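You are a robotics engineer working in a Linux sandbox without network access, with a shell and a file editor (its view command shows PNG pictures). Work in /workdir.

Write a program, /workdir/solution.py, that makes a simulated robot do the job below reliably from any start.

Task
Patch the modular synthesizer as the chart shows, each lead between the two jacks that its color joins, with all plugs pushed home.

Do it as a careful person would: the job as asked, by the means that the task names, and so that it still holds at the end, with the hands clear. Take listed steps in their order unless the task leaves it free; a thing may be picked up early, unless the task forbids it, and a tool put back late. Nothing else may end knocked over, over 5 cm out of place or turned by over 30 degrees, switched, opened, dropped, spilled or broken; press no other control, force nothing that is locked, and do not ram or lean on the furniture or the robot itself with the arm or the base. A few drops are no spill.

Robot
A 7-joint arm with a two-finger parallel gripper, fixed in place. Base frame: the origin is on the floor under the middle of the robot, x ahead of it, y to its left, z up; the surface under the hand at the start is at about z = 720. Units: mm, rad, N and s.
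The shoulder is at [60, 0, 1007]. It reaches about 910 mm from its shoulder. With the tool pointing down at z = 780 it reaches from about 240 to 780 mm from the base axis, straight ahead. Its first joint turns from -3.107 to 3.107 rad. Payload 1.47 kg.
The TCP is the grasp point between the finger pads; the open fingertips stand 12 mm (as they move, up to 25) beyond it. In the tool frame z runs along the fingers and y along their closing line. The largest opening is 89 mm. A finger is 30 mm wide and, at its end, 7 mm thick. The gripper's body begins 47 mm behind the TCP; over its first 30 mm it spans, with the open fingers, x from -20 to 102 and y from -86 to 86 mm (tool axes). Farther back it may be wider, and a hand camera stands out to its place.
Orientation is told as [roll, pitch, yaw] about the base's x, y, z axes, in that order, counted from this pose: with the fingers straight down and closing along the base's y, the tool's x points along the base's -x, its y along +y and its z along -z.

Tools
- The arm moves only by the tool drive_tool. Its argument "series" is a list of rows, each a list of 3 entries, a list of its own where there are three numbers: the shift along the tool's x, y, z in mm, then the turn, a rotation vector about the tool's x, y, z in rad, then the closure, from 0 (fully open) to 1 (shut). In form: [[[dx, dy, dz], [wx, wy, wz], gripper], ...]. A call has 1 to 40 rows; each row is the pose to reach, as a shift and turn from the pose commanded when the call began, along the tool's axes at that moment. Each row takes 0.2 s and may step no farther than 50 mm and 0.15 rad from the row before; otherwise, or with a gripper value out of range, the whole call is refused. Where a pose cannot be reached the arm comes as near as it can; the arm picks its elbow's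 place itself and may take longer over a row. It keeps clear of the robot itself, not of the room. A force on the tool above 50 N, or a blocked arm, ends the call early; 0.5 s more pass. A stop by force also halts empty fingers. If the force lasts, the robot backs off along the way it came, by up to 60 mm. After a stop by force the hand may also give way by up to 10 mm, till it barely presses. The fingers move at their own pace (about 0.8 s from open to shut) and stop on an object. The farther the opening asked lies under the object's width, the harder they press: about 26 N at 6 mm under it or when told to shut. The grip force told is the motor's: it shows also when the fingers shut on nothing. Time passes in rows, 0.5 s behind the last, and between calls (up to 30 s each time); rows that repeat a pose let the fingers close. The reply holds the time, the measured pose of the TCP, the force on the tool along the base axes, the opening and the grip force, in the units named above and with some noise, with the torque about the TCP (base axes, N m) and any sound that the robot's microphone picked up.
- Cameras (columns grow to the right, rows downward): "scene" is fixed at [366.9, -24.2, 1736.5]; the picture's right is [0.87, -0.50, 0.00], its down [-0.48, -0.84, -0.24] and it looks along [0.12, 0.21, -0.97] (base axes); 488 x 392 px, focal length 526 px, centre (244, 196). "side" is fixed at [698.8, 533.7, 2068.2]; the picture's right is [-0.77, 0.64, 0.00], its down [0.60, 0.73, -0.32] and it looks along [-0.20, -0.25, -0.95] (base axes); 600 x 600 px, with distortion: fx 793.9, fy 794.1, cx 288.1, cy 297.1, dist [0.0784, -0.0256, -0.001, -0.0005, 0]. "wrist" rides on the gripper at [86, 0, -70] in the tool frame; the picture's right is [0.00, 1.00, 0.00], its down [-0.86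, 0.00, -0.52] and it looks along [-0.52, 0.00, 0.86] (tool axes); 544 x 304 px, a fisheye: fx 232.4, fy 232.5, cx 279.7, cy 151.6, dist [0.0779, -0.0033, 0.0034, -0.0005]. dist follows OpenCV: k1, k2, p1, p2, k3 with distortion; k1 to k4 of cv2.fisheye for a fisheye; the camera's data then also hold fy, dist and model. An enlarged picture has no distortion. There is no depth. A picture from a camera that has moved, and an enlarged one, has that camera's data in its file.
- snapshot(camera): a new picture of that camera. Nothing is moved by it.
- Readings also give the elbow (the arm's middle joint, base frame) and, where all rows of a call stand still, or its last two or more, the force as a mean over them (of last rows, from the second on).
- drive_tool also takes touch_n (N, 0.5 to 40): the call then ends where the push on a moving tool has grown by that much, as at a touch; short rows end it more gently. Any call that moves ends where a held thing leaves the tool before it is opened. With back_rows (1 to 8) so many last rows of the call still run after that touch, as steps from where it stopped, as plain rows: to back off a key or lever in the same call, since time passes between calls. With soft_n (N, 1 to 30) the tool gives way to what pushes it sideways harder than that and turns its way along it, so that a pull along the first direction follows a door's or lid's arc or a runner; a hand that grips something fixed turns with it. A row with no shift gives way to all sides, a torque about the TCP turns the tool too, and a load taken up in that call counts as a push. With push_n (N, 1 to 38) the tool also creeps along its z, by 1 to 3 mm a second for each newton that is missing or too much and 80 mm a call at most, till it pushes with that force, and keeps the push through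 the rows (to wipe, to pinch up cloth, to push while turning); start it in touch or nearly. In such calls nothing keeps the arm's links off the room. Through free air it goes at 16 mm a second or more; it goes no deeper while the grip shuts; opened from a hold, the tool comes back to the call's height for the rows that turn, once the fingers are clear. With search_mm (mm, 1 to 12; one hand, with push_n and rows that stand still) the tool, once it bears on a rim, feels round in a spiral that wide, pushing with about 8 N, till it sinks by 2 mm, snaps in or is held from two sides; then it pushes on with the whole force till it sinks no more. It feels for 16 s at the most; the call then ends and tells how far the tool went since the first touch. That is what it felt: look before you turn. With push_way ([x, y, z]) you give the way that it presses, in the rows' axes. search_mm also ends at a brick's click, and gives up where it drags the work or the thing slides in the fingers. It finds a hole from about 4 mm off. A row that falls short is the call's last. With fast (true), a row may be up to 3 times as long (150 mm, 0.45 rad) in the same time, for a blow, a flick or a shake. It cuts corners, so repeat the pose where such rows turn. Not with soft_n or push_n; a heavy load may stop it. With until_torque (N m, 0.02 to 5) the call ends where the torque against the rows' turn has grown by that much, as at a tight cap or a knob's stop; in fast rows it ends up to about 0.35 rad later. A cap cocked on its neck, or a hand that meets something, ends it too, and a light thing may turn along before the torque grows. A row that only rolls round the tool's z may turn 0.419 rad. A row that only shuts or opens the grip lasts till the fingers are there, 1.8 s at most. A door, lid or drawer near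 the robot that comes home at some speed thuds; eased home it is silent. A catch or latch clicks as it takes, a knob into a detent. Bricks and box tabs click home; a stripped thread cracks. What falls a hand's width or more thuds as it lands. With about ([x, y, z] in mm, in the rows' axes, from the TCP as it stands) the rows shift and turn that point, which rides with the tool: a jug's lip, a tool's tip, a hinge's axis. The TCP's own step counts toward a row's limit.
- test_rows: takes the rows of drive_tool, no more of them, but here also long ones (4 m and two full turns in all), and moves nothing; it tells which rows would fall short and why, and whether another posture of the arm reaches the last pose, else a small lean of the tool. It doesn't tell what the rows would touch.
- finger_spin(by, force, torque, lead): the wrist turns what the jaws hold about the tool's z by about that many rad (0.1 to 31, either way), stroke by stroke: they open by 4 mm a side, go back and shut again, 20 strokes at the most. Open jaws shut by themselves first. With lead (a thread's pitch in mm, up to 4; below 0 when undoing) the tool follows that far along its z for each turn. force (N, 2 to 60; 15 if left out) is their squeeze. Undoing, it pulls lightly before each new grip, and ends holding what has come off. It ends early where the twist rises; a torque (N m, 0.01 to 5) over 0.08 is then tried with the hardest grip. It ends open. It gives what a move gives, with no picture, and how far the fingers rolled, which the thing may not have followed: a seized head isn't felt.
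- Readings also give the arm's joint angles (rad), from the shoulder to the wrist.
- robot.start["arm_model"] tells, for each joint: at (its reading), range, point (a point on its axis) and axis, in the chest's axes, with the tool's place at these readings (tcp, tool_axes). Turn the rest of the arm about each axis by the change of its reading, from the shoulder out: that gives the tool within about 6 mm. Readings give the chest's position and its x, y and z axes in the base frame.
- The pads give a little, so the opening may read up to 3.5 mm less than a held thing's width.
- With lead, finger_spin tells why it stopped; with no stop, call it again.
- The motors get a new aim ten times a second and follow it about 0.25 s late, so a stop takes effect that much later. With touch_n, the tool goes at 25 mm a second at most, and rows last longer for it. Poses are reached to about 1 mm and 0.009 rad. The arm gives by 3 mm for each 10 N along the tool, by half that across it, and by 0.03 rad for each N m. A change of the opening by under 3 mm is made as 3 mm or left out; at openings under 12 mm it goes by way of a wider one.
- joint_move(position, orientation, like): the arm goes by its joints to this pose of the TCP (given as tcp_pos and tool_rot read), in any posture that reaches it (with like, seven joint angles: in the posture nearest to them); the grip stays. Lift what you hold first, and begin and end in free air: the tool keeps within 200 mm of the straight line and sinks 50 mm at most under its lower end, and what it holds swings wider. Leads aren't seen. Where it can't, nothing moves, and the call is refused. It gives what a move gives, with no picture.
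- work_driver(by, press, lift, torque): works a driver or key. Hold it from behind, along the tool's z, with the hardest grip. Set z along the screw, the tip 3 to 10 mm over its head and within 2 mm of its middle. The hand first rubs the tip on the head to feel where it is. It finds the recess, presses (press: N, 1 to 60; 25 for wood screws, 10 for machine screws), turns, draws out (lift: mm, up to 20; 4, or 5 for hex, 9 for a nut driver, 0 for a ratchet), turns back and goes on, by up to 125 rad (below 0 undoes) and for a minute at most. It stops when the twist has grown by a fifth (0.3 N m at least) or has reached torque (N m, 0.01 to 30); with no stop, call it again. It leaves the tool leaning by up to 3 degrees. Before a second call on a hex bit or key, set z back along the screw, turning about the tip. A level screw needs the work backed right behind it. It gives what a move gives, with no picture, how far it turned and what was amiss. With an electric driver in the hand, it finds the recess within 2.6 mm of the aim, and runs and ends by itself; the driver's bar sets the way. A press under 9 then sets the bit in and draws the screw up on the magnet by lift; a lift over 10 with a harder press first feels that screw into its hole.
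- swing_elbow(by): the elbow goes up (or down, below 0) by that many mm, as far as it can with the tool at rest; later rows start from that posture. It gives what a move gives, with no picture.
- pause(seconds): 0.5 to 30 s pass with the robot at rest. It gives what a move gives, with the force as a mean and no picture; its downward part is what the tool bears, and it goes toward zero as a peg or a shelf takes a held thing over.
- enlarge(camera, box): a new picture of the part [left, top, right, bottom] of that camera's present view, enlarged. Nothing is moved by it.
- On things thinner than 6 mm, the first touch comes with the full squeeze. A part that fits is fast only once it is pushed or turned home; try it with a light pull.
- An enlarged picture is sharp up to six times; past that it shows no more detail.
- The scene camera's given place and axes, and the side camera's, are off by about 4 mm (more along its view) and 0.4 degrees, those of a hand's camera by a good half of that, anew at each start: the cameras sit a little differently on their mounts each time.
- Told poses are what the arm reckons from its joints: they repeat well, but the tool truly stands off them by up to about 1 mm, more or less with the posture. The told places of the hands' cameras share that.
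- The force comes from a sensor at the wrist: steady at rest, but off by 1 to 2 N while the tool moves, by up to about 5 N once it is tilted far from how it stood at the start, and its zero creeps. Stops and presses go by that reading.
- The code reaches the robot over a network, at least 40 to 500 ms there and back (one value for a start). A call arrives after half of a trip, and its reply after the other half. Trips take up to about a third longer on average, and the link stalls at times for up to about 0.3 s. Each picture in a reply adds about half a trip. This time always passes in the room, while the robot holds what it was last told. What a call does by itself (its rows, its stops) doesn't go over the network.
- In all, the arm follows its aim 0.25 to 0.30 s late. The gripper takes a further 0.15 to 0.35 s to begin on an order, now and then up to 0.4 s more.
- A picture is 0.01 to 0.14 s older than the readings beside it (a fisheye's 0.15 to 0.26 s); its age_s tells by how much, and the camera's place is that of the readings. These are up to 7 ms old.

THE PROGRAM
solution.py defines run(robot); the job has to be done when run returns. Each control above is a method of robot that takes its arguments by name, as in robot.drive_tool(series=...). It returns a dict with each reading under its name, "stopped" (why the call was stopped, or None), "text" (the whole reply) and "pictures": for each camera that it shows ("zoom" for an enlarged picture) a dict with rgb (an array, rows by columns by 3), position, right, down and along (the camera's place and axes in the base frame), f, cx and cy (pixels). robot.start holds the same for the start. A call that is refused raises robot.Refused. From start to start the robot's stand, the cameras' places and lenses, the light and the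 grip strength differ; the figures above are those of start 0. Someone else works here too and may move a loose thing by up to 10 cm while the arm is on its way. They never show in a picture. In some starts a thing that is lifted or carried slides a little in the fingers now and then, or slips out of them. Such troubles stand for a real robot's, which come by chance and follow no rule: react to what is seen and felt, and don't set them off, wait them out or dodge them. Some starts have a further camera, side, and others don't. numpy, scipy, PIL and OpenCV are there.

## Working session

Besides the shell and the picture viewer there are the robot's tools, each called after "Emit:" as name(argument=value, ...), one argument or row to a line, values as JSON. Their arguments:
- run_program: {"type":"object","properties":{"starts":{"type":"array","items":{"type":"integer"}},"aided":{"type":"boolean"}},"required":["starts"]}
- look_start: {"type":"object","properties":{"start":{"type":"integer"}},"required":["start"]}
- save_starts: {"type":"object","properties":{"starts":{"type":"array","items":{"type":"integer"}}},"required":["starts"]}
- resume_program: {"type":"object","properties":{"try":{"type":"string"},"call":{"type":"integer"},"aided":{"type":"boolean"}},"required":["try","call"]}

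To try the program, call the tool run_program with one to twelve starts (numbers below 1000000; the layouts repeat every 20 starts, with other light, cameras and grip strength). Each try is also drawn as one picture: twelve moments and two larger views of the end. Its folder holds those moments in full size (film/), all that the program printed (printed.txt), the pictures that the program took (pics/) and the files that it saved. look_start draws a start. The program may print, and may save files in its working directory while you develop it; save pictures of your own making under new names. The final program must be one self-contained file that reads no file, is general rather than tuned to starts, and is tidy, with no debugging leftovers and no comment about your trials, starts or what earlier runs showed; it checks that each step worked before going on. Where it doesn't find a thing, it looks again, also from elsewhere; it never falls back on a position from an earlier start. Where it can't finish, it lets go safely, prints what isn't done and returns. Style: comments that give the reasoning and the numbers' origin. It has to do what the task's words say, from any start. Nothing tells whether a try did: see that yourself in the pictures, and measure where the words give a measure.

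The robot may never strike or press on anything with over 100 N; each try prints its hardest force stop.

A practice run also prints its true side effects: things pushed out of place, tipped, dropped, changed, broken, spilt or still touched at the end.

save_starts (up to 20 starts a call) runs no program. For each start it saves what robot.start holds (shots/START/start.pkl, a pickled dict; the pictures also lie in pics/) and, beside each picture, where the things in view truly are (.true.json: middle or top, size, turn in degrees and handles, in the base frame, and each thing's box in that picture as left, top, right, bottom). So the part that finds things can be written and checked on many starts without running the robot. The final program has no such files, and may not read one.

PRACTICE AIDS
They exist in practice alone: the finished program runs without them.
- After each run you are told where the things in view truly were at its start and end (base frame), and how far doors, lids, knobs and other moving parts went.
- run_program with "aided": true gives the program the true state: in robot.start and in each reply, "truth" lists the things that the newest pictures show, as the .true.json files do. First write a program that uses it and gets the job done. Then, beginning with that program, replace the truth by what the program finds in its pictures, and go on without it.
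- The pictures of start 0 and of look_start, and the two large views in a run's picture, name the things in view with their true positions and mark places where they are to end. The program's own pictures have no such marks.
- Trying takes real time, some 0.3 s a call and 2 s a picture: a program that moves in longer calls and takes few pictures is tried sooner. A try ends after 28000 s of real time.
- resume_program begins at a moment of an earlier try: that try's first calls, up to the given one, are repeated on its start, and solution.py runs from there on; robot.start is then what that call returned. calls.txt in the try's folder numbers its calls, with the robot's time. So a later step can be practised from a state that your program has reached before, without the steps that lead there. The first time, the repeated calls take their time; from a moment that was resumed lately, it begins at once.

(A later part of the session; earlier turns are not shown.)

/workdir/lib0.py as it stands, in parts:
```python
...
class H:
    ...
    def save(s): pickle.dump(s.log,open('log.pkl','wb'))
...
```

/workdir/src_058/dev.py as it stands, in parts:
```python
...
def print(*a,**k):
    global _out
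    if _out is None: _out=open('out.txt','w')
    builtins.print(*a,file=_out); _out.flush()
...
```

Emit:
run_program(
  starts=[68,69,70,71,72,73,74,75,76,77,78,79],
)

```text
start 68: the program ran to its end; ended at 1183 s after 522 calls; force stops 0; side effects: none; picture: runs/059_start68/film.png
truly, at the start (base frame, mm): red patch lead middle [303.0, 699.0, 732.0]; red patch plug middle [190.0, 618.0, 737.0], turned -45.0 degrees; red patch plug middle [222.0, 586.0, 737.0], turned -45.0 degrees; yellow patch lead middle [770.0, 232.0, 732.0]; yellow patch plug middle [657.0, 151.0, 737.0], turned -45.0 degrees; yellow patch plug middle [688.0, 119.0, 737.0], turned -45.0 degrees; green patch lead middle [370.0, 632.0, 732.0]; green patch plug middle [257.0, 551.0, 737.0], turned -45.0 degrees; green patch plug middle [289.0, 519.0, 737.0], turned -45.0 degrees; blue patch lead middle [702.0, 299.0, 732.0]; blue patch plug middle [589.0, 218.0, 737.0], turned -45.0 degrees; blue patch plug middle [621.0, 186.0, 737.0], turned -45.0 degrees; white patch lead middle [451.0, 333.0, 732.0]; white patch plug middle [338.0, 414.0, 737.0], turned -145.0 degrees; white patch plug middle [369.0, 446.0, 737.0], turned 62.0 degrees
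truly, at the end (base frame, mm): red patch lead middle [485.0, 584.0, 794.0]; red patch plug middle [450.0, 543.0, 786.0], turned -124.0 degrees; red patch plug middle [491.0, 503.0, 786.0], turned -67.0 degrees; yellow patch lead middle [501.0, 545.0, 818.0]; yellow patch plug middle [532.0, 461.0, 786.0], turned -30.0 degrees; yellow patch plug middle [416.0, 510.0, 786.0], turned 26.0 degrees; green patch lead middle [520.0, 526.0, 821.0]; green patch plug middle [457.0, 468.0, 786.0], turned -50.0 degrees; green patch plug middle [573.0, 420.0, 786.0], turned -58.0 degrees; blue patch lead middle [599.0, 422.0, 826.0]; blue patch plug middle [498.0, 428.0, 786.0], turned -22.0 degrees; blue patch plug middle [580.0, 345.0, 786.0], turned 11.0 degrees; white patch lead middle [552.0, 461.0, 831.0]; white patch plug middle [614.0, 379.0, 786.0], turned 173.0 degrees; white patch plug middle [539.0, 386.0, 786.0], turned 94.0 degrees; modular synthesizer case middle [524.0, 453.0, 759.0], turned -45.0 degrees
All ten plugs are home.

start 69: the program ran to its end; ended at 1262 s after 527 calls; force stops 0; side effects: none; picture: runs/059_start69/film.png
truly, at the start (base frame, mm): red patch lead middle [232.0, 557.0, 732.0]; red patch plug middle [119.0, 476.0, 737.0], turned -45.0 degrees; red patch plug middle [151.0, 444.0, 737.0], turned -45.0 degrees; yellow patch lead middle [699.0, 91.0, 732.0]; yellow patch plug middle [586.0, 9.0, 737.0], turned -45.0 degrees; yellow patch plug middle [618.0, -22.0, 737.0], turned -45.0 degrees; green patch lead middle [300.0, 490.0, 732.0]; green patch plug middle [186.0, 409.0, 737.0], turned -45.0 degrees; green patch plug middle [218.0, 377.0, 737.0], turned -45.0 degrees; blue patch lead middle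 [631.0, 158.0, 732.0]; blue patch plug middle [519.0, 77.0, 737.0], turned -45.0 degrees; blue patch plug middle [550.0, 45.0, 737.0], turned -45.0 degrees; white patch lead middle [380.0, 191.0, 732.0]; white patch plug middle [267.0, 273.0, 737.0], turned -145.0 degrees; white patch plug middle [299.0, 304.0, 737.0], turned 62.0 degrees; modular synthesizer case middle [453.0, 311.0, 759.0], turned -45.0 degrees
truly, at the end (base frame, mm): red patch lead middle [406.0, 449.0, 797.0]; red patch plug middle [380.0, 402.0, 786.0], turned -120.0 degrees; red patch plug middle [421.0, 361.0, 786.0], turned -75.0 degrees; yellow patch lead middle [434.0, 404.0, 813.0]; yellow patch plug middle [462.0, 320.0, 786.0], turned -18.0 degrees; yellow patch plug middle [346.0, 368.0, 786.0], turned 19.0 degrees; green patch lead middle [449.0, 384.0, 818.0]; green patch plug middle [387.0, 327.0, 786.0], turned -41.0 degrees; green patch plug middle [503.0, 279.0, 786.0], turned -68.0 degrees; blue patch lead middle [528.0, 279.0, 823.0]; blue patch plug middle [428.0, 286.0, 786.0], turned -25.0 degrees; blue patch plug middle [509.0, 204.0, 786.0], turned 1.0 degrees; white patch lead middle [491.0, 320.0, 827.0]; white patch plug middle [543.0, 238.0, 786.0], turned -178.0 degrees; white patch plug middle [469.0, 245.0, 786.0], turned 113.0 degrees; modular synthesizer case middle [453.0, 311.0, 759.0], turned -45.0 degrees
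All ten plugs are home.

start 70: the program ran to its end; ended at 1169 s after 526 calls; force stops 0; side effects: none; picture: runs/059_start70/film.png
truly, at the start (base frame, mm): red patch lead middle [338.0, 522.0, 732.0]; red patch plug middle [225.0, 441.0, 737.0], turned -45.0 degrees; red patch plug middle [257.0, 409.0, 737.0], turned -45.0 degrees; yellow patch lead middle [805.0, 55.0, 732.0]; yellow patch plug middle [692.0, -26.0, 737.0], turned -45.0 degrees; yellow patch plug middle [724.0, -58.0, 737.0], turned -45.0 degrees; green patch lead middle [406.0, 455.0, 732.0]; green patch plug middle [292.0, 374.0, 737.0], turned -45.0 degrees; green patch plug middle [324.0, 342.0, 737.0], turned -45.0 degrees; blue patch lead middle [737.0, 122.0, 732.0]; blue patch plug middle [625.0, 41.0, 737.0], turned -45.0 degrees; blue patch plug middle [656.0, 10.0, 737.0], turned -45.0 degrees; white patch lead middle [486.0, 156.0, 732.0]; white patch plug middle [373.0, 237.0, 737.0], turned -145.0 degrees; white patch plug middle [405.0, 269.0, 737.0], turned 62.0 degrees
truly, at the end (base frame, mm): red patch lead middle [523.0, 403.0, 795.0]; red patch plug middle [486.0, 366.0, 786.0], turned -131.0 degrees; red patch plug middle [527.0, 325.0, 787.0], turned -85.0 degrees; yellow patch lead middle [537.0, 367.0, 808.0]; yellow patch plug middle [568.0, 284.0, 786.0], turned -33.0 degrees; yellow patch plug middle [452.0, 332.0, 786.0], turned 19.0 degrees; green patch lead middle [574.0, 349.0, 816.0]; green patch plug middle [493.0, 291.0, 786.0], turned -51.0 degrees; green patch plug middle [609.0, 243.0, 786.0], turned -97.0 degrees; blue patch lead middle [638.0, 234.0, 826.0]; blue patch plug middle [534.0, 250.0, 786.0], turned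 -39.0 degrees; blue patch plug middle [616.0, 168.0, 786.0], turned 1.0 degrees; white patch lead middle [585.0, 282.0, 823.0]; white patch plug middle [650.0, 202.0, 786.0], turned 165.0 degrees; white patch plug middle [575.0, 209.0, 786.0], turned 94.0 degrees; modular synthesizer case middle [559.0, 276.0, 759.0], turned -45.0 degrees
All ten plugs are home.

start 71: the program ran to its end; ended at 1176 s after 524 calls; force stops 1, the hardest at 50 N; side effects: none; picture: runs/059_start71/film.png
truly, at the start (base frame, mm): red patch lead middle [303.0, 628.0, 732.0]; red patch plug middle [190.0, 547.0, 737.0], turned -45.0 degrees; red patch plug middle [222.0, 515.0, 737.0], turned -45.0 degrees; yellow patch lead middle [770.0, 161.0, 732.0]; yellow patch plug middle [657.0, 80.0, 737.0], turned -45.0 degrees; yellow patch plug middle [688.0, 48.0, 737.0], turned -45.0 degrees; green patch lead middle [370.0, 561.0, 732.0]; green patch plug middle [257.0, 480.0, 737.0], turned -45.0 degrees; green patch plug middle [289.0, 448.0, 737.0], turned -45.0 degrees; blue patch lead middle [702.0, 228.0, 732.0]; blue patch plug middle [589.0, 147.0, 737.0], turned -45.0 degrees; blue patch plug middle [621.0, 116.0, 737.0], turned -45.0 degrees; white patch lead middle [451.0, 262.0, 732.0]; white patch plug middle [338.0, 343.0, 737.0], turned -145.0 degrees; white patch plug middle [370.0, 375.0, 737.0], turned 62.0 degrees; modular synthesizer case middle [523.0, 382.0, 759.0], turned -45.0 degrees
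truly, at the end (base frame, mm): red patch lead middle [476.0, 521.0, 798.0]; red patch plug middle [450.0, 473.0, 786.0], turned -121.0 degrees; red patch plug middle [491.0, 432.0, 786.0], turned -75.0 degrees; yellow patch lead middle [504.0, 477.0, 816.0]; yellow patch plug middle [532.0, 391.0, 786.0], turned -38.0 degrees; yellow patch plug middle [416.0, 439.0, 786.0], turned 18.0 degrees; green patch lead middle [518.0, 454.0, 821.0]; green patch plug middle [457.0, 398.0, 786.0], turned -58.0 degrees; green patch plug middle [573.0, 350.0, 786.0], turned -67.0 degrees; blue patch lead middle [602.0, 343.0, 825.0]; blue patch plug middle [498.0, 357.0, 786.0], turned -43.0 degrees; blue patch plug middle [580.0, 275.0, 786.0], turned 2.0 degrees; white patch lead middle [553.0, 390.0, 830.0]; white patch plug middle [614.0, 309.0, 786.0], turned 164.0 degrees; white patch plug middle [539.0, 316.0, 786.0], turned 93.0 degrees; modular synthesizer case middle [524.0, 382.0, 759.0], turned -45.0 degrees
All ten plugs are home.

start 72: the program ran to its end; ended at 1277 s after 522 calls; force stops 0; side effects: none; picture: runs/059_start72/film.png
truly, at the start (base frame, mm): red patch lead middle [303.0, 699.0, 732.0]; red patch plug middle [190.0, 618.0, 737.0], turned -45.0 degrees; red patch plug middle [222.0, 586.0, 737.0], turned -45.0 degrees; yellow patch lead middle [770.0, 232.0, 732.0]; yellow patch plug middle [657.0, 151.0, 737.0], turned -45.0 degrees; yellow patch plug middle [688.0, 119.0, 737.0], turned -45.0 degrees; green patch lead middle [370.0, 632.0, 732.0]; green patch plug middle [257.0, 551.0, 737.0], turned -45.0 degrees; green patch plug middle [289.0, 519.0, 737.0], turned -45.0 degrees; blue patch lead middle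 [702.0, 299.0, 732.0]; blue patch plug middle [589.0, 218.0, 737.0], turned -45.0 degrees; blue patch plug middle [621.0, 186.0, 737.0], turned -45.0 degrees; white patch lead middle [451.0, 333.0, 732.0]; white patch plug middle [338.0, 414.0, 737.0], turned -145.0 degrees; white patch plug middle [370.0, 446.0, 737.0], turned 62.0 degrees; modular job board middle [502.0, 431.0, 725.0], turned -45.0 degrees
truly, at the end (base frame, mm): red patch lead middle [484.0, 585.0, 795.0]; red patch plug middle [450.0, 543.0, 786.0], turned -123.0 degrees; red patch plug middle [491.0, 502.0, 786.0], turned -61.0 degrees; yellow patch lead middle [493.0, 552.0, 826.0]; yellow patch plug middle [532.0, 461.0, 786.0], turned -13.0 degrees; yellow patch plug middle [416.0, 509.0, 786.0], turned 28.0 degrees; green patch lead middle [527.0, 526.0, 829.0]; green patch plug middle [457.0, 468.0, 786.0], turned -50.0 degrees; green patch plug middle [573.0, 420.0, 786.0], turned -75.0 degrees; blue patch lead middle [599.0, 421.0, 827.0]; blue patch plug middle [498.0, 427.0, 786.0], turned -32.0 degrees; blue patch plug middle [580.0, 345.0, 786.0], turned 11.0 degrees; white patch lead middle [543.0, 457.0, 834.0]; white patch plug middle [614.0, 379.0, 786.0], turned -168.0 degrees; white patch plug middle [539.0, 386.0, 786.0], turned 112.0 degrees; modular synthesizer case middle [524.0, 453.0, 759.0], turned -45.0 degrees
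All ten plugs are home.

start 73: the program ran to its end; ended at 1214 s after 520 calls; force stops 0; side effects: none; picture: runs/059_start73/film.png
truly, at the start (base frame, mm): red patch lead middle [232.0, 557.0, 732.0]; red patch plug middle [119.0, 476.0, 737.0], turned -45.0 degrees; red patch plug middle [151.0, 444.0, 737.0], turned -45.0 degrees; yellow patch lead middle [699.0, 91.0, 732.0]; yellow patch plug middle [586.0, 9.0, 737.0], turned -45.0 degrees; yellow patch plug middle [618.0, -22.0, 737.0], turned -45.0 degrees; green patch lead middle [300.0, 490.0, 732.0]; green patch plug middle [186.0, 409.0, 737.0], turned -45.0 degrees; green patch plug middle [218.0, 377.0, 737.0], turned -45.0 degrees; blue patch lead middle [631.0, 158.0, 732.0]; blue patch plug middle [519.0, 77.0, 737.0], turned -45.0 degrees; blue patch plug middle [550.0, 45.0, 737.0], turned -45.0 degrees; white patch lead middle [380.0, 191.0, 732.0]; white patch plug middle [267.0, 273.0, 737.0], turned -145.0 degrees; white patch plug middle [299.0, 304.0, 737.0], turned 62.0 degrees; modular synthesizer case middle [453.0, 311.0, 759.0], turned -45.0 degrees
truly, at the end (base frame, mm): red patch lead middle [402.0, 448.0, 795.0]; red patch plug middle [380.0, 402.0, 786.0], turned -120.0 degrees; red patch plug middle [421.0, 361.0, 786.0], turned -58.0 degrees; yellow patch lead middle [434.0, 404.0, 811.0]; yellow patch plug middle [462.0, 320.0, 786.0], turned -20.0 degrees; yellow patch plug middle [346.0, 368.0, 786.0], turned 20.0 degrees; green patch lead middle [452.0, 384.0, 816.0]; green patch plug middle [387.0, 327.0, 786.0], turned -40.0 degrees; green patch plug middle [503.0, 279.0, 786.0], turned -83.0 degrees; blue patch lead middle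 [528.0, 278.0, 824.0]; blue patch plug middle [428.0, 286.0, 786.0], turned -25.0 degrees; blue patch plug middle [509.0, 204.0, 786.0], turned 1.0 degrees; white patch lead middle [492.0, 320.0, 826.0]; white patch plug middle [544.0, 238.0, 786.0], turned 180.0 degrees; white patch plug middle [469.0, 245.0, 786.0], turned 95.0 degrees; modular synthesizer case middle [453.0, 311.0, 759.0], turned -45.0 degrees
All ten plugs are home.

start 74: the program ran to its end; ended at 1142 s after 520 calls; force stops 0; side effects: none; picture: runs/059_start74/film.png
truly, at the start (base frame, mm): red patch lead middle [338.0, 522.0, 732.0]; red patch plug middle [225.0, 441.0, 737.0], turned -45.0 degrees; red patch plug middle [257.0, 409.0, 737.0], turned -45.0 degrees; yellow patch lead middle [805.0, 55.0, 732.0]; yellow patch plug middle [692.0, -26.0, 737.0], turned -45.0 degrees; yellow patch plug middle [724.0, -58.0, 737.0], turned -45.0 degrees; green patch lead middle [406.0, 455.0, 732.0]; green patch plug middle [292.0, 374.0, 737.0], turned -45.0 degrees; green patch plug middle [324.0, 342.0, 737.0], turned -45.0 degrees; blue patch lead middle [737.0, 122.0, 732.0]; blue patch plug middle [625.0, 41.0, 737.0], turned -45.0 degrees; blue patch plug middle [656.0, 10.0, 737.0], turned -45.0 degrees; white patch lead middle [486.0, 156.0, 732.0]; white patch plug middle [373.0, 237.0, 737.0], turned -145.0 degrees; white patch plug middle [405.0, 269.0, 737.0], turned 62.0 degrees
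truly, at the end (base frame, mm): red patch lead middle [521.0, 406.0, 797.0]; red patch plug middle [486.0, 366.0, 786.0], turned -132.0 degrees; red patch plug middle [527.0, 325.0, 786.0], turned -68.0 degrees; yellow patch lead middle [538.0, 368.0, 815.0]; yellow patch plug middle [568.0, 284.0, 786.0], turned -30.0 degrees; yellow patch plug middle [452.0, 332.0, 786.0], turned 19.0 degrees; green patch lead middle [574.0, 349.0, 819.0]; green patch plug middle [493.0, 291.0, 786.0], turned -51.0 degrees; green patch plug middle [609.0, 243.0, 786.0], turned -101.0 degrees; blue patch lead middle [623.0, 201.0, 834.0]; blue patch plug middle [534.0, 250.0, 786.0], turned -34.0 degrees; blue patch plug middle [615.0, 168.0, 786.0], turned 1.0 degrees; white patch lead middle [588.0, 283.0, 828.0]; white patch plug middle [650.0, 202.0, 786.0], turned 164.0 degrees; white patch plug middle [575.0, 209.0, 786.0], turned 95.0 degrees; modular synthesizer case middle [559.0, 276.0, 759.0], turned -45.0 degrees
All ten plugs are home.

start 75: the program ran to its end; ended at 1166 s after 537 calls; force stops 0; side effects: none; picture: runs/059_start75/film.png
truly, at the start (base frame, mm): red patch lead middle [303.0, 628.0, 732.0]; red patch plug middle [190.0, 547.0, 737.0], turned -45.0 degrees; red patch plug middle [222.0, 515.0, 737.0], turned -45.0 degrees; yellow patch lead middle [770.0, 161.0, 732.0]; yellow patch plug middle [657.0, 80.0, 737.0], turned -45.0 degrees; yellow patch plug middle [688.0, 48.0, 737.0], turned -45.0 degrees; green patch lead middle [370.0, 561.0, 732.0]; green patch plug middle [257.0, 480.0, 737.0], turned -45.0 degrees; green patch plug middle [289.0, 448.0, 737.0], turned -45.0 degrees; blue patch lead middle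 [702.0, 228.0, 732.0]; blue patch plug middle [589.0, 147.0, 737.0], turned -45.0 degrees; blue patch plug middle [621.0, 116.0, 737.0], turned -45.0 degrees; white patch lead middle [451.0, 262.0, 732.0]; white patch plug middle [338.0, 343.0, 737.0], turned -145.0 degrees; white patch plug middle [370.0, 375.0, 737.0], turned 62.0 degrees; modular synthesizer case middle [523.0, 382.0, 759.0], turned -45.0 degrees
truly, at the end (base frame, mm): red patch lead middle [476.0, 520.0, 797.0]; red patch plug middle [450.0, 473.0, 786.0], turned -121.0 degrees; red patch plug middle [491.0, 432.0, 786.0], turned -73.0 degrees; yellow patch lead middle [502.0, 477.0, 814.0]; yellow patch plug middle [532.0, 391.0, 786.0], turned -20.0 degrees; yellow patch plug middle [416.0, 439.0, 786.0], turned 18.0 degrees; green patch lead middle [518.0, 454.0, 820.0]; green patch plug middle [457.0, 398.0, 786.0], turned -41.0 degrees; green patch plug middle [573.0, 350.0, 786.0], turned -70.0 degrees; blue patch lead middle [600.0, 347.0, 824.0]; blue patch plug middle [498.0, 357.0, 786.0], turned -40.0 degrees; blue patch plug middle [580.0, 274.0, 786.0], turned 1.0 degrees; white patch lead middle [553.0, 390.0, 829.0]; white patch plug middle [614.0, 309.0, 786.0], turned 165.0 degrees; white patch plug middle [539.0, 316.0, 786.0], turned 94.0 degrees; modular synthesizer case middle [524.0, 382.0, 759.0], turned -45.0 degrees
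All ten plugs are home.

start 76: the program ran to its end; ended at 1191 s after 525 calls; force stops 0; side effects: none; picture: runs/059_start76/film.png
truly, at the start (base frame, mm): red patch lead middle [338.0, 522.0, 732.0]; red patch plug middle [225.0, 441.0, 737.0], turned -45.0 degrees; red patch plug middle [257.0, 409.0, 737.0], turned -45.0 degrees; yellow patch lead middle [805.0, 55.0, 732.0]; yellow patch plug middle [692.0, -26.0, 737.0], turned -45.0 degrees; yellow patch plug middle [724.0, -58.0, 737.0], turned -45.0 degrees; green patch lead middle [406.0, 455.0, 732.0]; green patch plug middle [292.0, 374.0, 737.0], turned -45.0 degrees; green patch plug middle [324.0, 342.0, 737.0], turned -45.0 degrees; blue patch lead middle [737.0, 122.0, 732.0]; blue patch plug middle [625.0, 41.0, 737.0], turned -45.0 degrees; blue patch plug middle [656.0, 10.0, 737.0], turned -45.0 degrees; white patch lead middle [486.0, 156.0, 732.0]; white patch plug middle [373.0, 237.0, 737.0], turned -145.0 degrees; white patch plug middle [405.0, 269.0, 737.0], turned 62.0 degrees; modular synthesizer case middle [559.0, 276.0, 759.0], turned -45.0 degrees
truly, at the end (base frame, mm): red patch lead middle [524.0, 405.0, 797.0]; red patch plug middle [486.0, 366.0, 786.0], turned -132.0 degrees; red patch plug middle [527.0, 325.0, 786.0], turned -85.0 degrees; yellow patch lead middle [538.0, 369.0, 814.0]; yellow patch plug middle [568.0, 284.0, 786.0], turned -48.0 degrees; yellow patch plug middle [452.0, 333.0, 786.0], turned 19.0 degrees; green patch lead middle [574.0, 350.0, 820.0]; green patch plug middle [493.0, 291.0, 786.0], turned -51.0 degrees; green patch plug middle [609.0, 243.0, 786.0], turned -96.0 degrees; blue patch lead middle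 [633.0, 246.0, 831.0]; blue patch plug middle [534.0, 250.0, 786.0], turned -50.0 degrees; blue patch plug middle [615.0, 168.0, 786.0], turned 1.0 degrees; white patch lead middle [585.0, 283.0, 826.0]; white patch plug middle [650.0, 202.0, 786.0], turned 164.0 degrees; white patch plug middle [575.0, 209.0, 786.0], turned 95.0 degrees; modular synthesizer case middle [559.0, 276.0, 759.0], turned -45.0 degrees
All ten plugs are home.

start 77: the program ran to its end; ended at 1287 s after 525 calls; force stops 0; side effects: none; picture: runs/059_start77/film.png
truly, at the start (base frame, mm): red patch lead middle [303.0, 628.0, 732.0]; red patch plug middle [190.0, 547.0, 737.0], turned -45.0 degrees; red patch plug middle [222.0, 515.0, 737.0], turned -45.0 degrees; yellow patch lead middle [770.0, 161.0, 732.0]; yellow patch plug middle [657.0, 80.0, 737.0], turned -45.0 degrees; yellow patch plug middle [688.0, 48.0, 737.0], turned -45.0 degrees; green patch lead middle [370.0, 561.0, 732.0]; green patch plug middle [257.0, 480.0, 737.0], turned -45.0 degrees; green patch plug middle [289.0, 448.0, 737.0], turned -45.0 degrees; blue patch lead middle [702.0, 228.0, 732.0]; blue patch plug middle [589.0, 147.0, 737.0], turned -45.0 degrees; blue patch plug middle [621.0, 116.0, 737.0], turned -45.0 degrees; white patch lead middle [451.0, 262.0, 732.0]; white patch plug middle [338.0, 343.0, 737.0], turned -145.0 degrees; white patch plug middle [370.0, 375.0, 737.0], turned 62.0 degrees
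truly, at the end (base frame, mm): red patch lead middle [474.0, 521.0, 798.0]; red patch plug middle [450.0, 473.0, 786.0], turned -121.0 degrees; red patch plug middle [491.0, 432.0, 786.0], turned -75.0 degrees; yellow patch lead middle [503.0, 476.0, 815.0]; yellow patch plug middle [532.0, 391.0, 786.0], turned -20.0 degrees; yellow patch plug middle [416.0, 439.0, 786.0], turned 18.0 degrees; green patch lead middle [519.0, 455.0, 820.0]; green patch plug middle [457.0, 398.0, 786.0], turned -41.0 degrees; green patch plug middle [573.0, 350.0, 786.0], turned -67.0 degrees; blue patch lead middle [600.0, 348.0, 824.0]; blue patch plug middle [498.0, 357.0, 786.0], turned -37.0 degrees; blue patch plug middle [580.0, 275.0, 786.0], turned 2.0 degrees; white patch lead middle [552.0, 390.0, 829.0]; white patch plug middle [614.0, 309.0, 786.0], turned 163.0 degrees; white patch plug middle [539.0, 316.0, 786.0], turned 94.0 degrees; modular synthesizer case middle [524.0, 382.0, 759.0], turned -45.0 degrees
All ten plugs are home.

start 78: the program ran to its end; ended at 1196 s after 522 calls; force stops 0; side effects: none; picture: runs/059_start78/film.png
truly, at the start (base frame, mm): red patch lead middle [303.0, 628.0, 732.0]; red patch plug middle [190.0, 547.0, 737.0], turned -45.0 degrees; red patch plug middle [222.0, 515.0, 737.0], turned -45.0 degrees; yellow patch lead middle [770.0, 161.0, 732.0]; yellow patch plug middle [657.0, 80.0, 737.0], turned -45.0 degrees; yellow patch plug middle [688.0, 48.0, 737.0], turned -45.0 degrees; green patch lead middle [370.0, 561.0, 732.0]; green patch plug middle [257.0, 480.0, 737.0], turned -45.0 degrees; green patch plug middle [289.0, 448.0, 737.0], turned -45.0 degrees; blue patch lead middle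 [702.0, 228.0, 732.0]; blue patch plug middle [589.0, 147.0, 737.0], turned -45.0 degrees; blue patch plug middle [621.0, 116.0, 737.0], turned -45.0 degrees; white patch lead middle [451.0, 262.0, 732.0]; white patch plug middle [338.0, 343.0, 737.0], turned -145.0 degrees; white patch plug middle [370.0, 375.0, 737.0], turned 62.0 degrees; modular synthesizer case middle [523.0, 382.0, 759.0], turned -45.0 degrees
truly, at the end (base frame, mm): red patch lead middle [493.0, 510.0, 792.0]; red patch plug middle [450.0, 473.0, 786.0], turned -123.0 degrees; red patch plug middle [491.0, 432.0, 786.0], turned -74.0 degrees; yellow patch lead middle [500.0, 475.0, 811.0]; yellow patch plug middle [532.0, 391.0, 786.0], turned -37.0 degrees; yellow patch plug middle [416.0, 439.0, 786.0], turned 18.0 degrees; green patch lead middle [534.0, 455.0, 817.0]; green patch plug middle [457.0, 398.0, 786.0], turned -56.0 degrees; green patch plug middle [573.0, 350.0, 786.0], turned -82.0 degrees; blue patch lead middle [599.0, 349.0, 824.0]; blue patch plug middle [498.0, 357.0, 786.0], turned -26.0 degrees; blue patch plug middle [580.0, 274.0, 786.0], turned 1.0 degrees; white patch lead middle [549.0, 388.0, 829.0]; white patch plug middle [614.0, 309.0, 786.0], turned 164.0 degrees; white patch plug middle [539.0, 316.0, 786.0], turned 94.0 degrees; modular synthesizer case middle [524.0, 382.0, 759.0], turned -45.0 degrees
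All ten plugs are home.

start 79: the program ran to its end; ended at 1190 s after 521 calls; force stops 0; side effects: none; picture: runs/059_start79/film.png
truly, at the start (base frame, mm): red patch lead middle [303.0, 628.0, 732.0]; red patch plug middle [190.0, 547.0, 737.0], turned -45.0 degrees; red patch plug middle [222.0, 515.0, 737.0], turned -45.0 degrees; yellow patch lead middle [770.0, 161.0, 732.0]; yellow patch plug middle [657.0, 80.0, 737.0], turned -45.0 degrees; yellow patch plug middle [688.0, 48.0, 737.0], turned -45.0 degrees; green patch lead middle [370.0, 561.0, 732.0]; green patch plug middle [257.0, 480.0, 737.0], turned -45.0 degrees; green patch plug middle [289.0, 448.0, 737.0], turned -45.0 degrees; blue patch lead middle [702.0, 228.0, 732.0]; blue patch plug middle [589.0, 147.0, 737.0], turned -45.0 degrees; blue patch plug middle [621.0, 116.0, 737.0], turned -45.0 degrees; white patch lead middle [451.0, 262.0, 732.0]; white patch plug middle [338.0, 343.0, 737.0], turned -145.0 degrees; white patch plug middle [370.0, 375.0, 737.0], turned 62.0 degrees; modular synthesizer case middle [523.0, 382.0, 759.0], turned -45.0 degrees
truly, at the end (base frame, mm): red patch lead middle [484.0, 515.0, 794.0]; red patch plug middle [450.0, 472.0, 786.0], turned -123.0 degrees; red patch plug middle [491.0, 432.0, 786.0], turned -58.0 degrees; yellow patch lead middle [501.0, 475.0, 812.0]; yellow patch plug middle [532.0, 390.0, 786.0], turned -24.0 degrees; yellow patch plug middle [416.0, 439.0, 786.0], turned 18.0 degrees; green patch lead middle [533.0, 455.0, 819.0]; green patch plug middle [457.0, 397.0, 786.0], turned -42.0 degrees; green patch plug middle [573.0, 349.0, 786.0], turned -84.0 degrees; blue patch lead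 middle [599.0, 349.0, 824.0]; blue patch plug middle [498.0, 357.0, 786.0], turned -25.0 degrees; blue patch plug middle [580.0, 274.0, 786.0], turned 1.0 degrees; white patch lead middle [549.0, 388.0, 829.0]; white patch plug middle [614.0, 308.0, 786.0], turned 164.0 degrees; white patch plug middle [539.0, 315.0, 786.0], turned 94.0 degrees; modular synthesizer case middle [524.0, 382.0, 759.0], turned -45.0 degrees
All ten plugs are home.
```

```bash
cd /workdir; cmp solution.py final_059.py && cmp solution.py runs/059_start79/solution.py && echo "solution.py is the file that was run"; for s in $(seq 68 79); do echo "$s: $(cat runs/059_start$s/printed.txt | tr '\n' '|' | cut -c1-200)"; done
awk '{print $3,$4,$5,$6,$7,$8}' runs/059_start71/calls.txt | sort | uniq -c; grep -il -E "stop" runs/059_start71/*.txt
python3 - <<'E'
import glob, numpy as np
from PIL import Image, ImageDraw
ims=[]
for s in range(68,80):
    f=sorted(glob.glob(f'/workdir/runs/059_start{s}/pics/*zoom*.png'))
    im=Image.open(f[-1]).convert('RGB').resize((480,480)); ImageDraw.Draw(im).text((5,5),str(s),fill=(255,0,255)); ims.append(im)
M=Image.new('RGB',(4*480,3*480))
for i,im in enumerate(ims): M.paste(im,((i%4)*480,(i//4)*480))
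M.save('/workdir/v/end059.png')
D={
68:[(524,453),(450,543),(491,503),(532,461),(416,510),(457,468),(573,420),(498,428),(580,345),(614,379),(539,386)],
69:[(453,311),(380,402),(421,361),(462,320),(346,368),(387,327),(503,279),(428,286),(509,204),(543,238),(469,245)],
70:[(559,276),(486,366),(527,325),(568,284),(452,332),(493,291),(609,243),(534,250),(616,168),(650,202),(575,209)],
71:[(524,382),(450,473),(491,432),(532,391),(416,439),(457,398),(573,350),(498,357),(580,275),(614,309),(539,316)],
72:[(524,453),(450,543),(491,502),(532,461),(416,509),(457,468),(573,420),(498,427),(580,345),(614,379),(539,386)],
73:[(453,311),(380,402),(421,361),(462,320),(346,368),(387,327),(503,279),(428,286),(509,204),(544,238),(469,245)],
74:[(559,276),(486,366),(527,325),(568,284),(452,332),(493,291),(609,243),(534,250),(615,168),(650,202),(575,209)],
75:[(524,382),(450,473),(491,432),(532,391),(416,439),(457,398),(573,350),(498,357),(580,274),(614,309),(539,316)],
76:[(559,276),(486,366),(527,325),(568,284),(452,333),(493,291),(609,243),(534,250),(615,168),(650,202),(575,209)],
77:[(524,382),(450,473),(491,432),(532,391),(416,439),(457,398),(573,350),(498,357),(580,275),(614,309),(539,316)],
78:[(524,382),(450,473),(491,432),(532,391),(416,439),(457,398),(573,350),(498,357),(580,274),(614,309),(539,316)],
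79:[(524,382),(450,472),(491,432),(532,390),(416,439),(457,397),(573,349),(498,357),(580,274),(614,308),(539,315)]}
want=[(0,1),(1,1),(2,1),(0,0),(1,0),(3,1),(2,0),(4,0),(4,1),(3,0)]
a=np.radians(-45);R=np.array([[np.cos(a),-np.sin(a)],[np.sin(a),np.cos(a)]])
W=np.array([[58*(c-2),(-36,12)[r]] for c,r in want])
print({s:round(float(np.linalg.norm((np.array(v[1:],float)-v[0])@R-W,axis=1).max()),1) for s,v in D.items()})
# call durations between pictures in start 71, to look for the stopped call
rows=[l.split() for l in open('/workdir/runs/059_start71/calls.txt') if l[0].isdigit()]
t=0;line=[]
for r in rows:
    d=float(r[1])-t;t=float(r[1])
    if r[3]=='joint_move': print(' '.join(line)); line=[f'[{r[0]}]']
    elif r[3]=='drive_tool': line.append(f'{d:.1f}')
    elif r[3] in('enlarge','snapshot'): line.append('P')
print(' '.join(line))
E
```

```text
solution.py is the file that was run
68: All ten plugs are home.|
69: All ten plugs are home.|
70: All ten plugs are home.|
71: All ten plugs are home.|
72: All ten plugs are home.|
73: All ten plugs are home.|
74: All ten plugs are home.|
75: All ten plugs are home.|
76: All ten plugs are home.|
77: All ten plugs are home.|
78: All ten plugs are home.|
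79: All ten plugs are home.|
    373 s drive_tool    
     74 s enlarge    
     13 s joint_move    
     10 s snapshot    
     54 s test_rows    
{68: 0.8, 69: 0.7, 70: 0.7, 71: 0.7, 72: 0.8, 73: 0.7, 74: 0.8, 75: 0.8, 76: 0.8, 77: 0.7, 78: 0.8, 79: 0.8}
2.6 1.1
[3] 4.8 1.5 P 3.6 P 3.7 P 3.7 P 3.5 P 5.1 1.7 P 2.7 P 3.9 P 2.7 P 1.4
[34] 1.9 P 2.8 P 2.6 P 4.9 2.9 P 3.1 1.0 2.7 1.1 1.9 10.7 1.3 2.0 3.9 1.4 1.1 1.5 P 11.0 P 3.4 P 1.7 5.1 2.4 1.9 1.6 2.6 1.6 2.9 2.8 2.9 2.5 1.6 3.1 3.0 1.2
[80] 1.8 P 3.1 P 2.4 P 5.2 P 3.1 2.6 1.1 1.6 12.7 1.5 2.1 3.8 1.3 1.0 1.5 P 11.4 P 10.1 P 1.6 3.5 1.8 2.5 2.5 1.6 2.3 2.4 1.9 2.9 2.8 2.9 2.4 1.7 3.0 3.0 1.3
[126] 1.9 P 2.8 P 2.9 P 4.7 2.9 P 3.1 2.6 1.0 1.7 10.7 1.0 2.1 3.8 1.5 1.2 1.1 1.5 P 12.8 P 3.5 P 1.7 5.2 2.5 1.6 2.1 2.4 1.9 2.9 2.8 2.5 1.6 3.1 2.9 1.3
[171] 1.9 P 3.1 P 3.4 P 5.4 P 2.9 2.8 1.1 1.8 11.0 1.2 1.1 1.0 1.1 2.1 3.8 1.5 1.1 1.0 1.5 P 27.1 P 10.2 P 1.6 1.0 1.1 1.0 5.0 2.4 1.7 2.3 2.4 1.9 2.8 2.9 2.4 1.7 3.3 2.9 1.2
[221] 1.9 P 2.5 P 2.9 P 4.7 3.3 P 3.0 2.7 1.1 1.8 7.6 1.3 2.1 3.8 1.5 1.0 1.5 P 14.1 P 3.4 P 1.7 1.1 4.9 2.4 1.7 1.6 2.6 1.8 2.9 2.8 2.5 1.7 3.3 2.8 1.3
[266] 1.9 P 2.7 P 2.2 P 5.6 P 3.0 2.6 1.0 1.7 9.0 1.3 2.0 3.9 1.5 1.0 1.7 P 10.5 P 10.1 P 1.6 5.5 2.5 1.6 1.7 2.5 1.9 2.8 2.9 2.4 1.9 3.3 2.7 1.4
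[309] 1.9 P 2.1 P 2.2 P 4.8 P 3.1 1.1 2.5 1.1 1.8 13.4 1.1 1.0 2.1 3.9 1.2 1.1 1.4 P 8.4 10.2 P 3.4 P 1.6 3.4 1.9 2.4 1.7 2.0 2.5 1.8 2.9 2.8 2.5 1.6 3.1 2.8 1.3
[356] 1.9 P 2.3 P 2.6 P 4.7 1.9 P 3.2 2.5 1.2 1.6 9.5 1.0 1.1 1.1 2.0 3.9 1.4 1.1 1.6 P 12.0 6.5 3.8 P 10.1 P 1.7 1.1 1.0 1.1 4.9 2.4 2.5 1.6 2.3 2.4 1.9 2.9 2.8 3.0 2.4 1.7 3.0 3.0 1.3
[409] 1.9 P 2.5 P 2.4 P 4.8 3.0 P 3.0 2.6 1.0 1.9 7.7 1.0 2.1 3.9 1.4 1.1 1.0 1.5 P 12.5 P 3.4 P 1.6 4.7 2.4 2.5 1.7 2.1 2.4 1.9 2.8 2.9 1.0 2.5 1.7 3.0 2.9 1.3
[456] 1.9 P 2.7 P 2.0 P 4.9 P 3.1 2.8 1.0 1.7 9.2 1.2 2.1 3.9 1.4 1.3 1.4 P 9.7 P 10.2 P 1.6 1.1 1.0 1.1 3.6 1.8 2.5 1.7 2.1 2.4 1.8 2.9 2.9 2.4 1.7 3.1 2.8 1.2 1.3
[504] 1.8 P 4.8 1.7 P 3.1 P 4.9 2.4 P 3.1 P 1.4 1.0
[524]
```

View /workdir/v/end059.png

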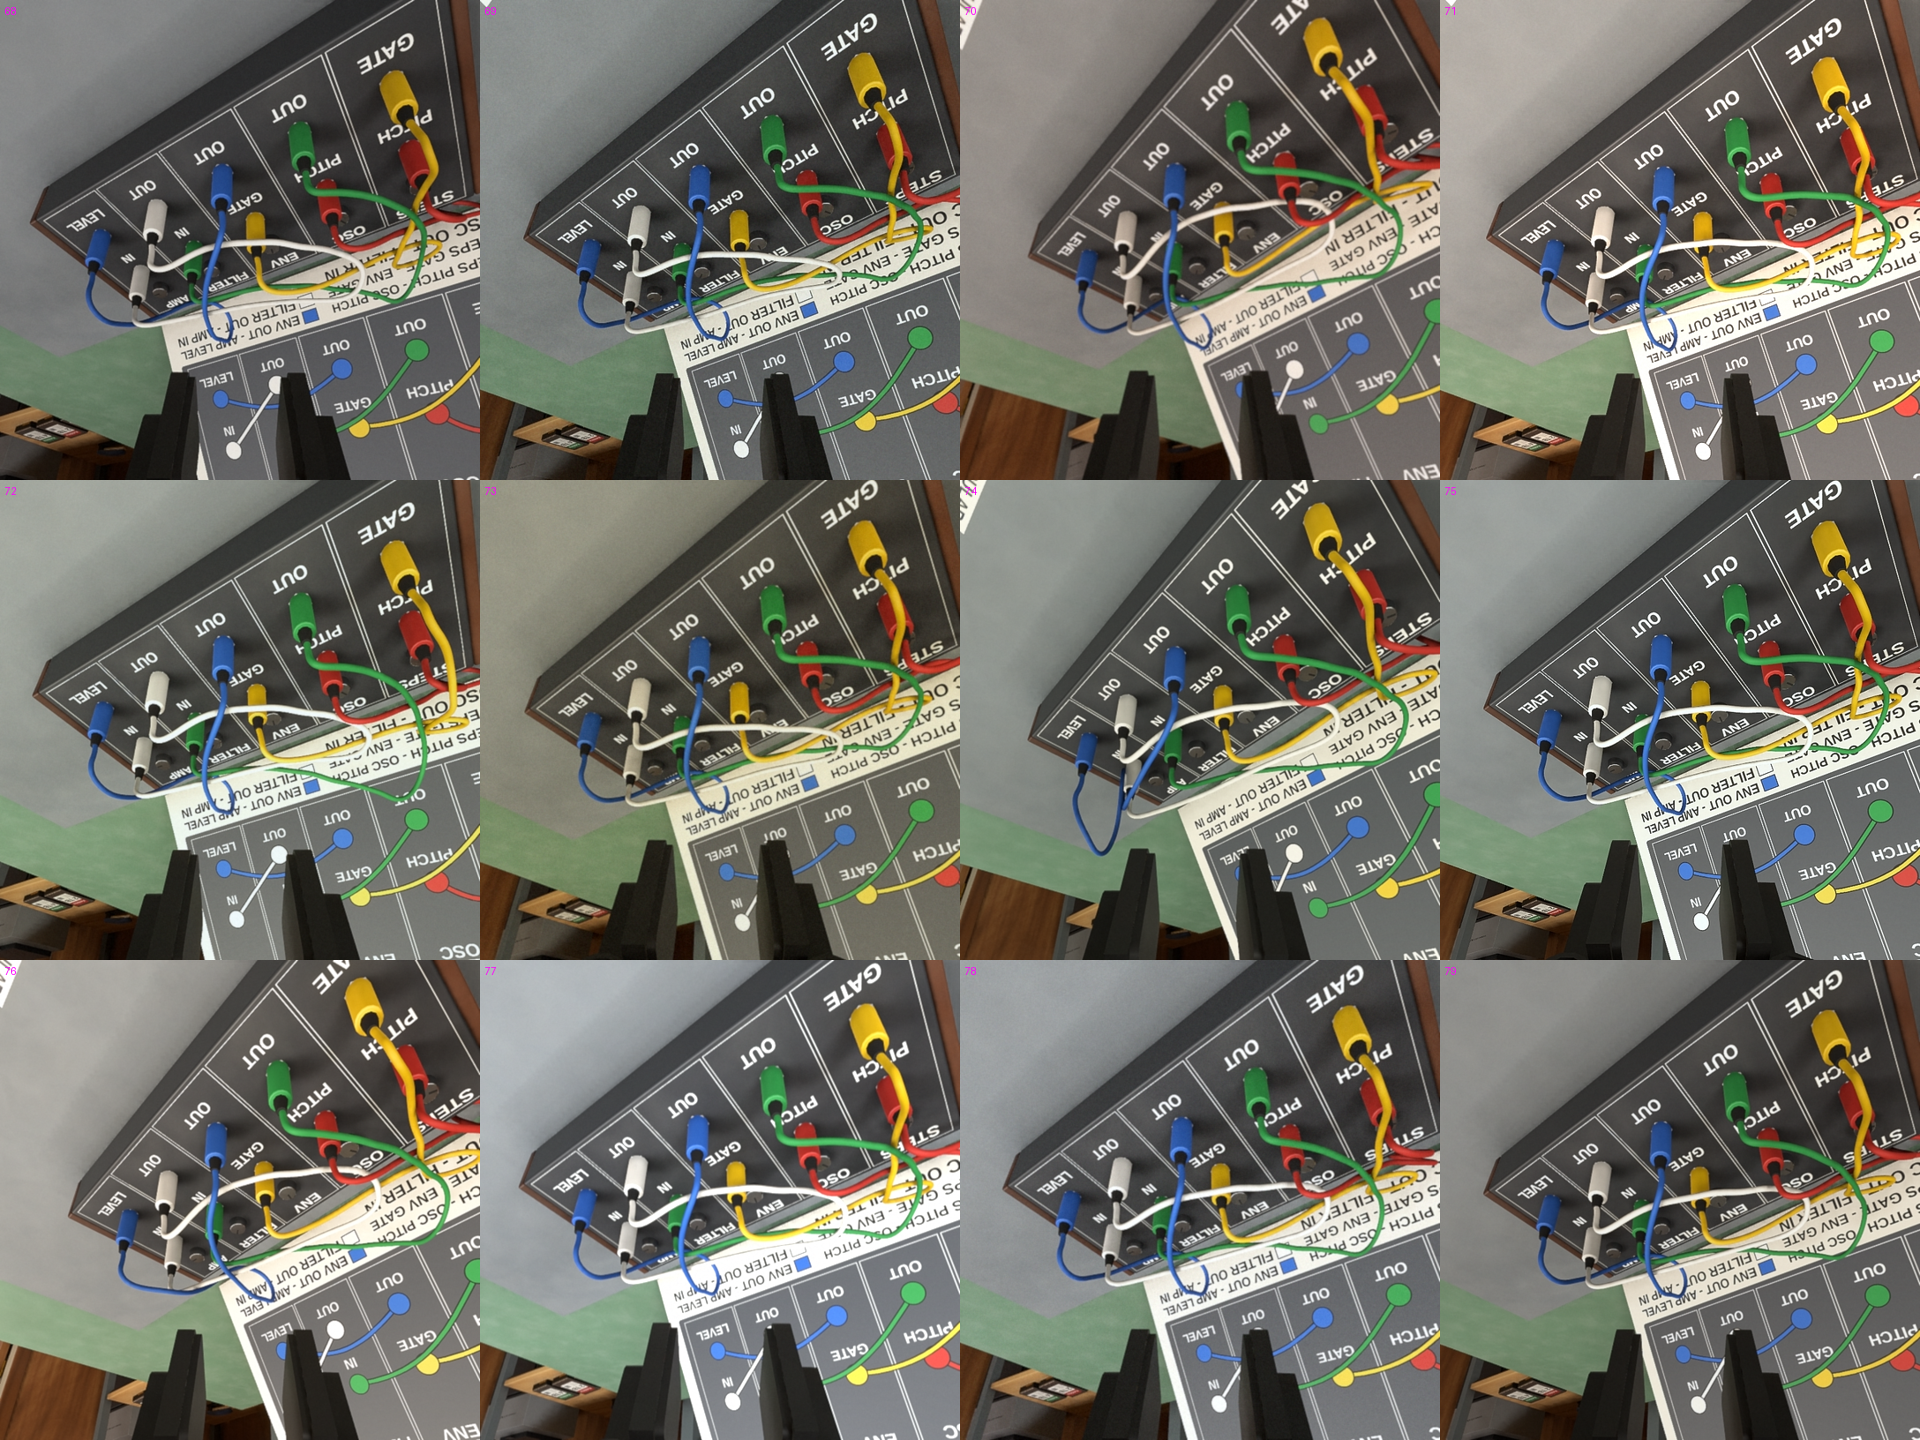

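View /workdir/runs/059_start71/film.png

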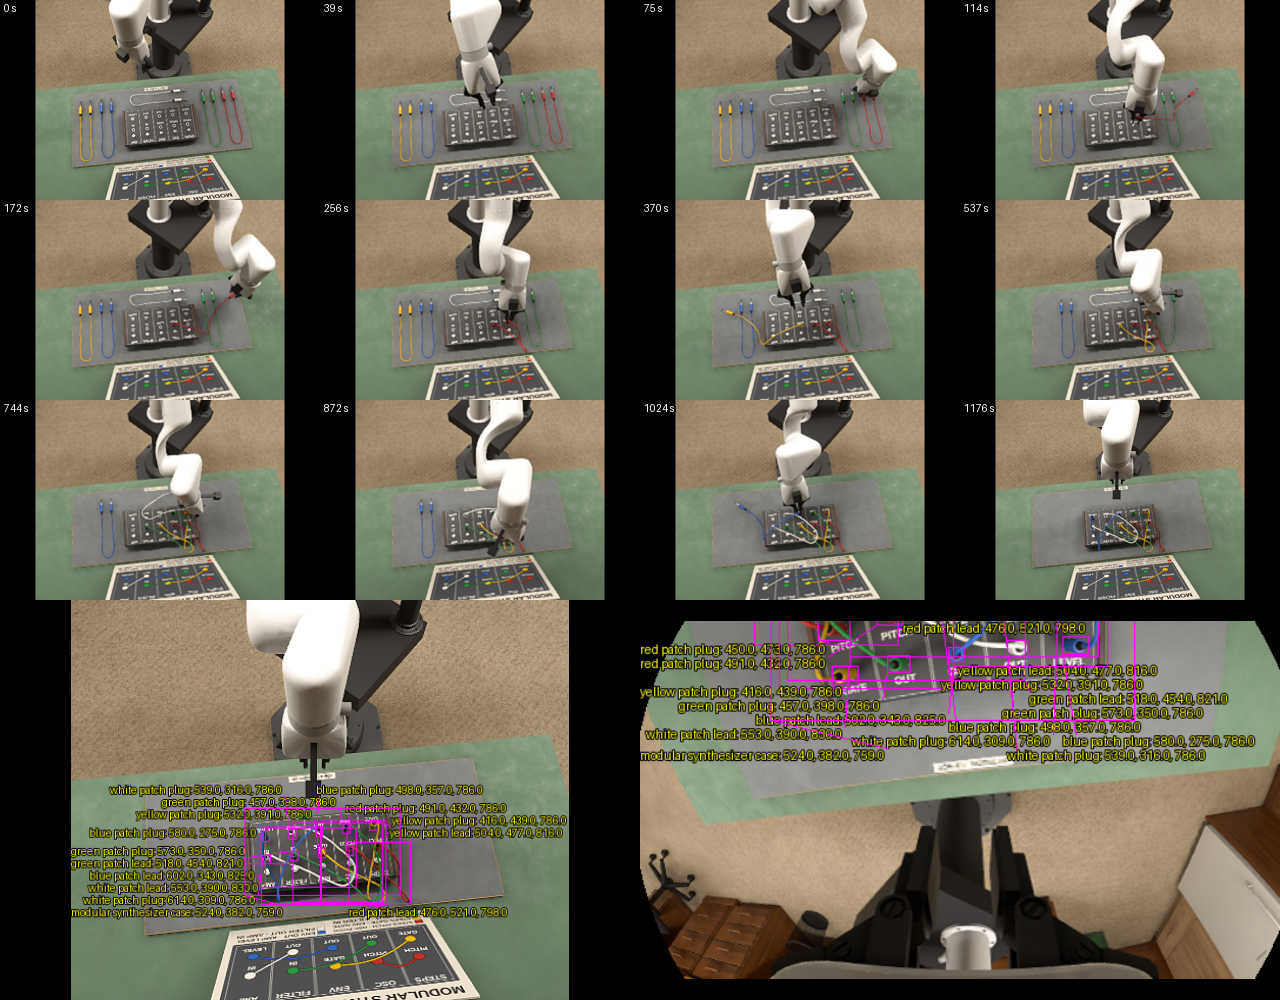

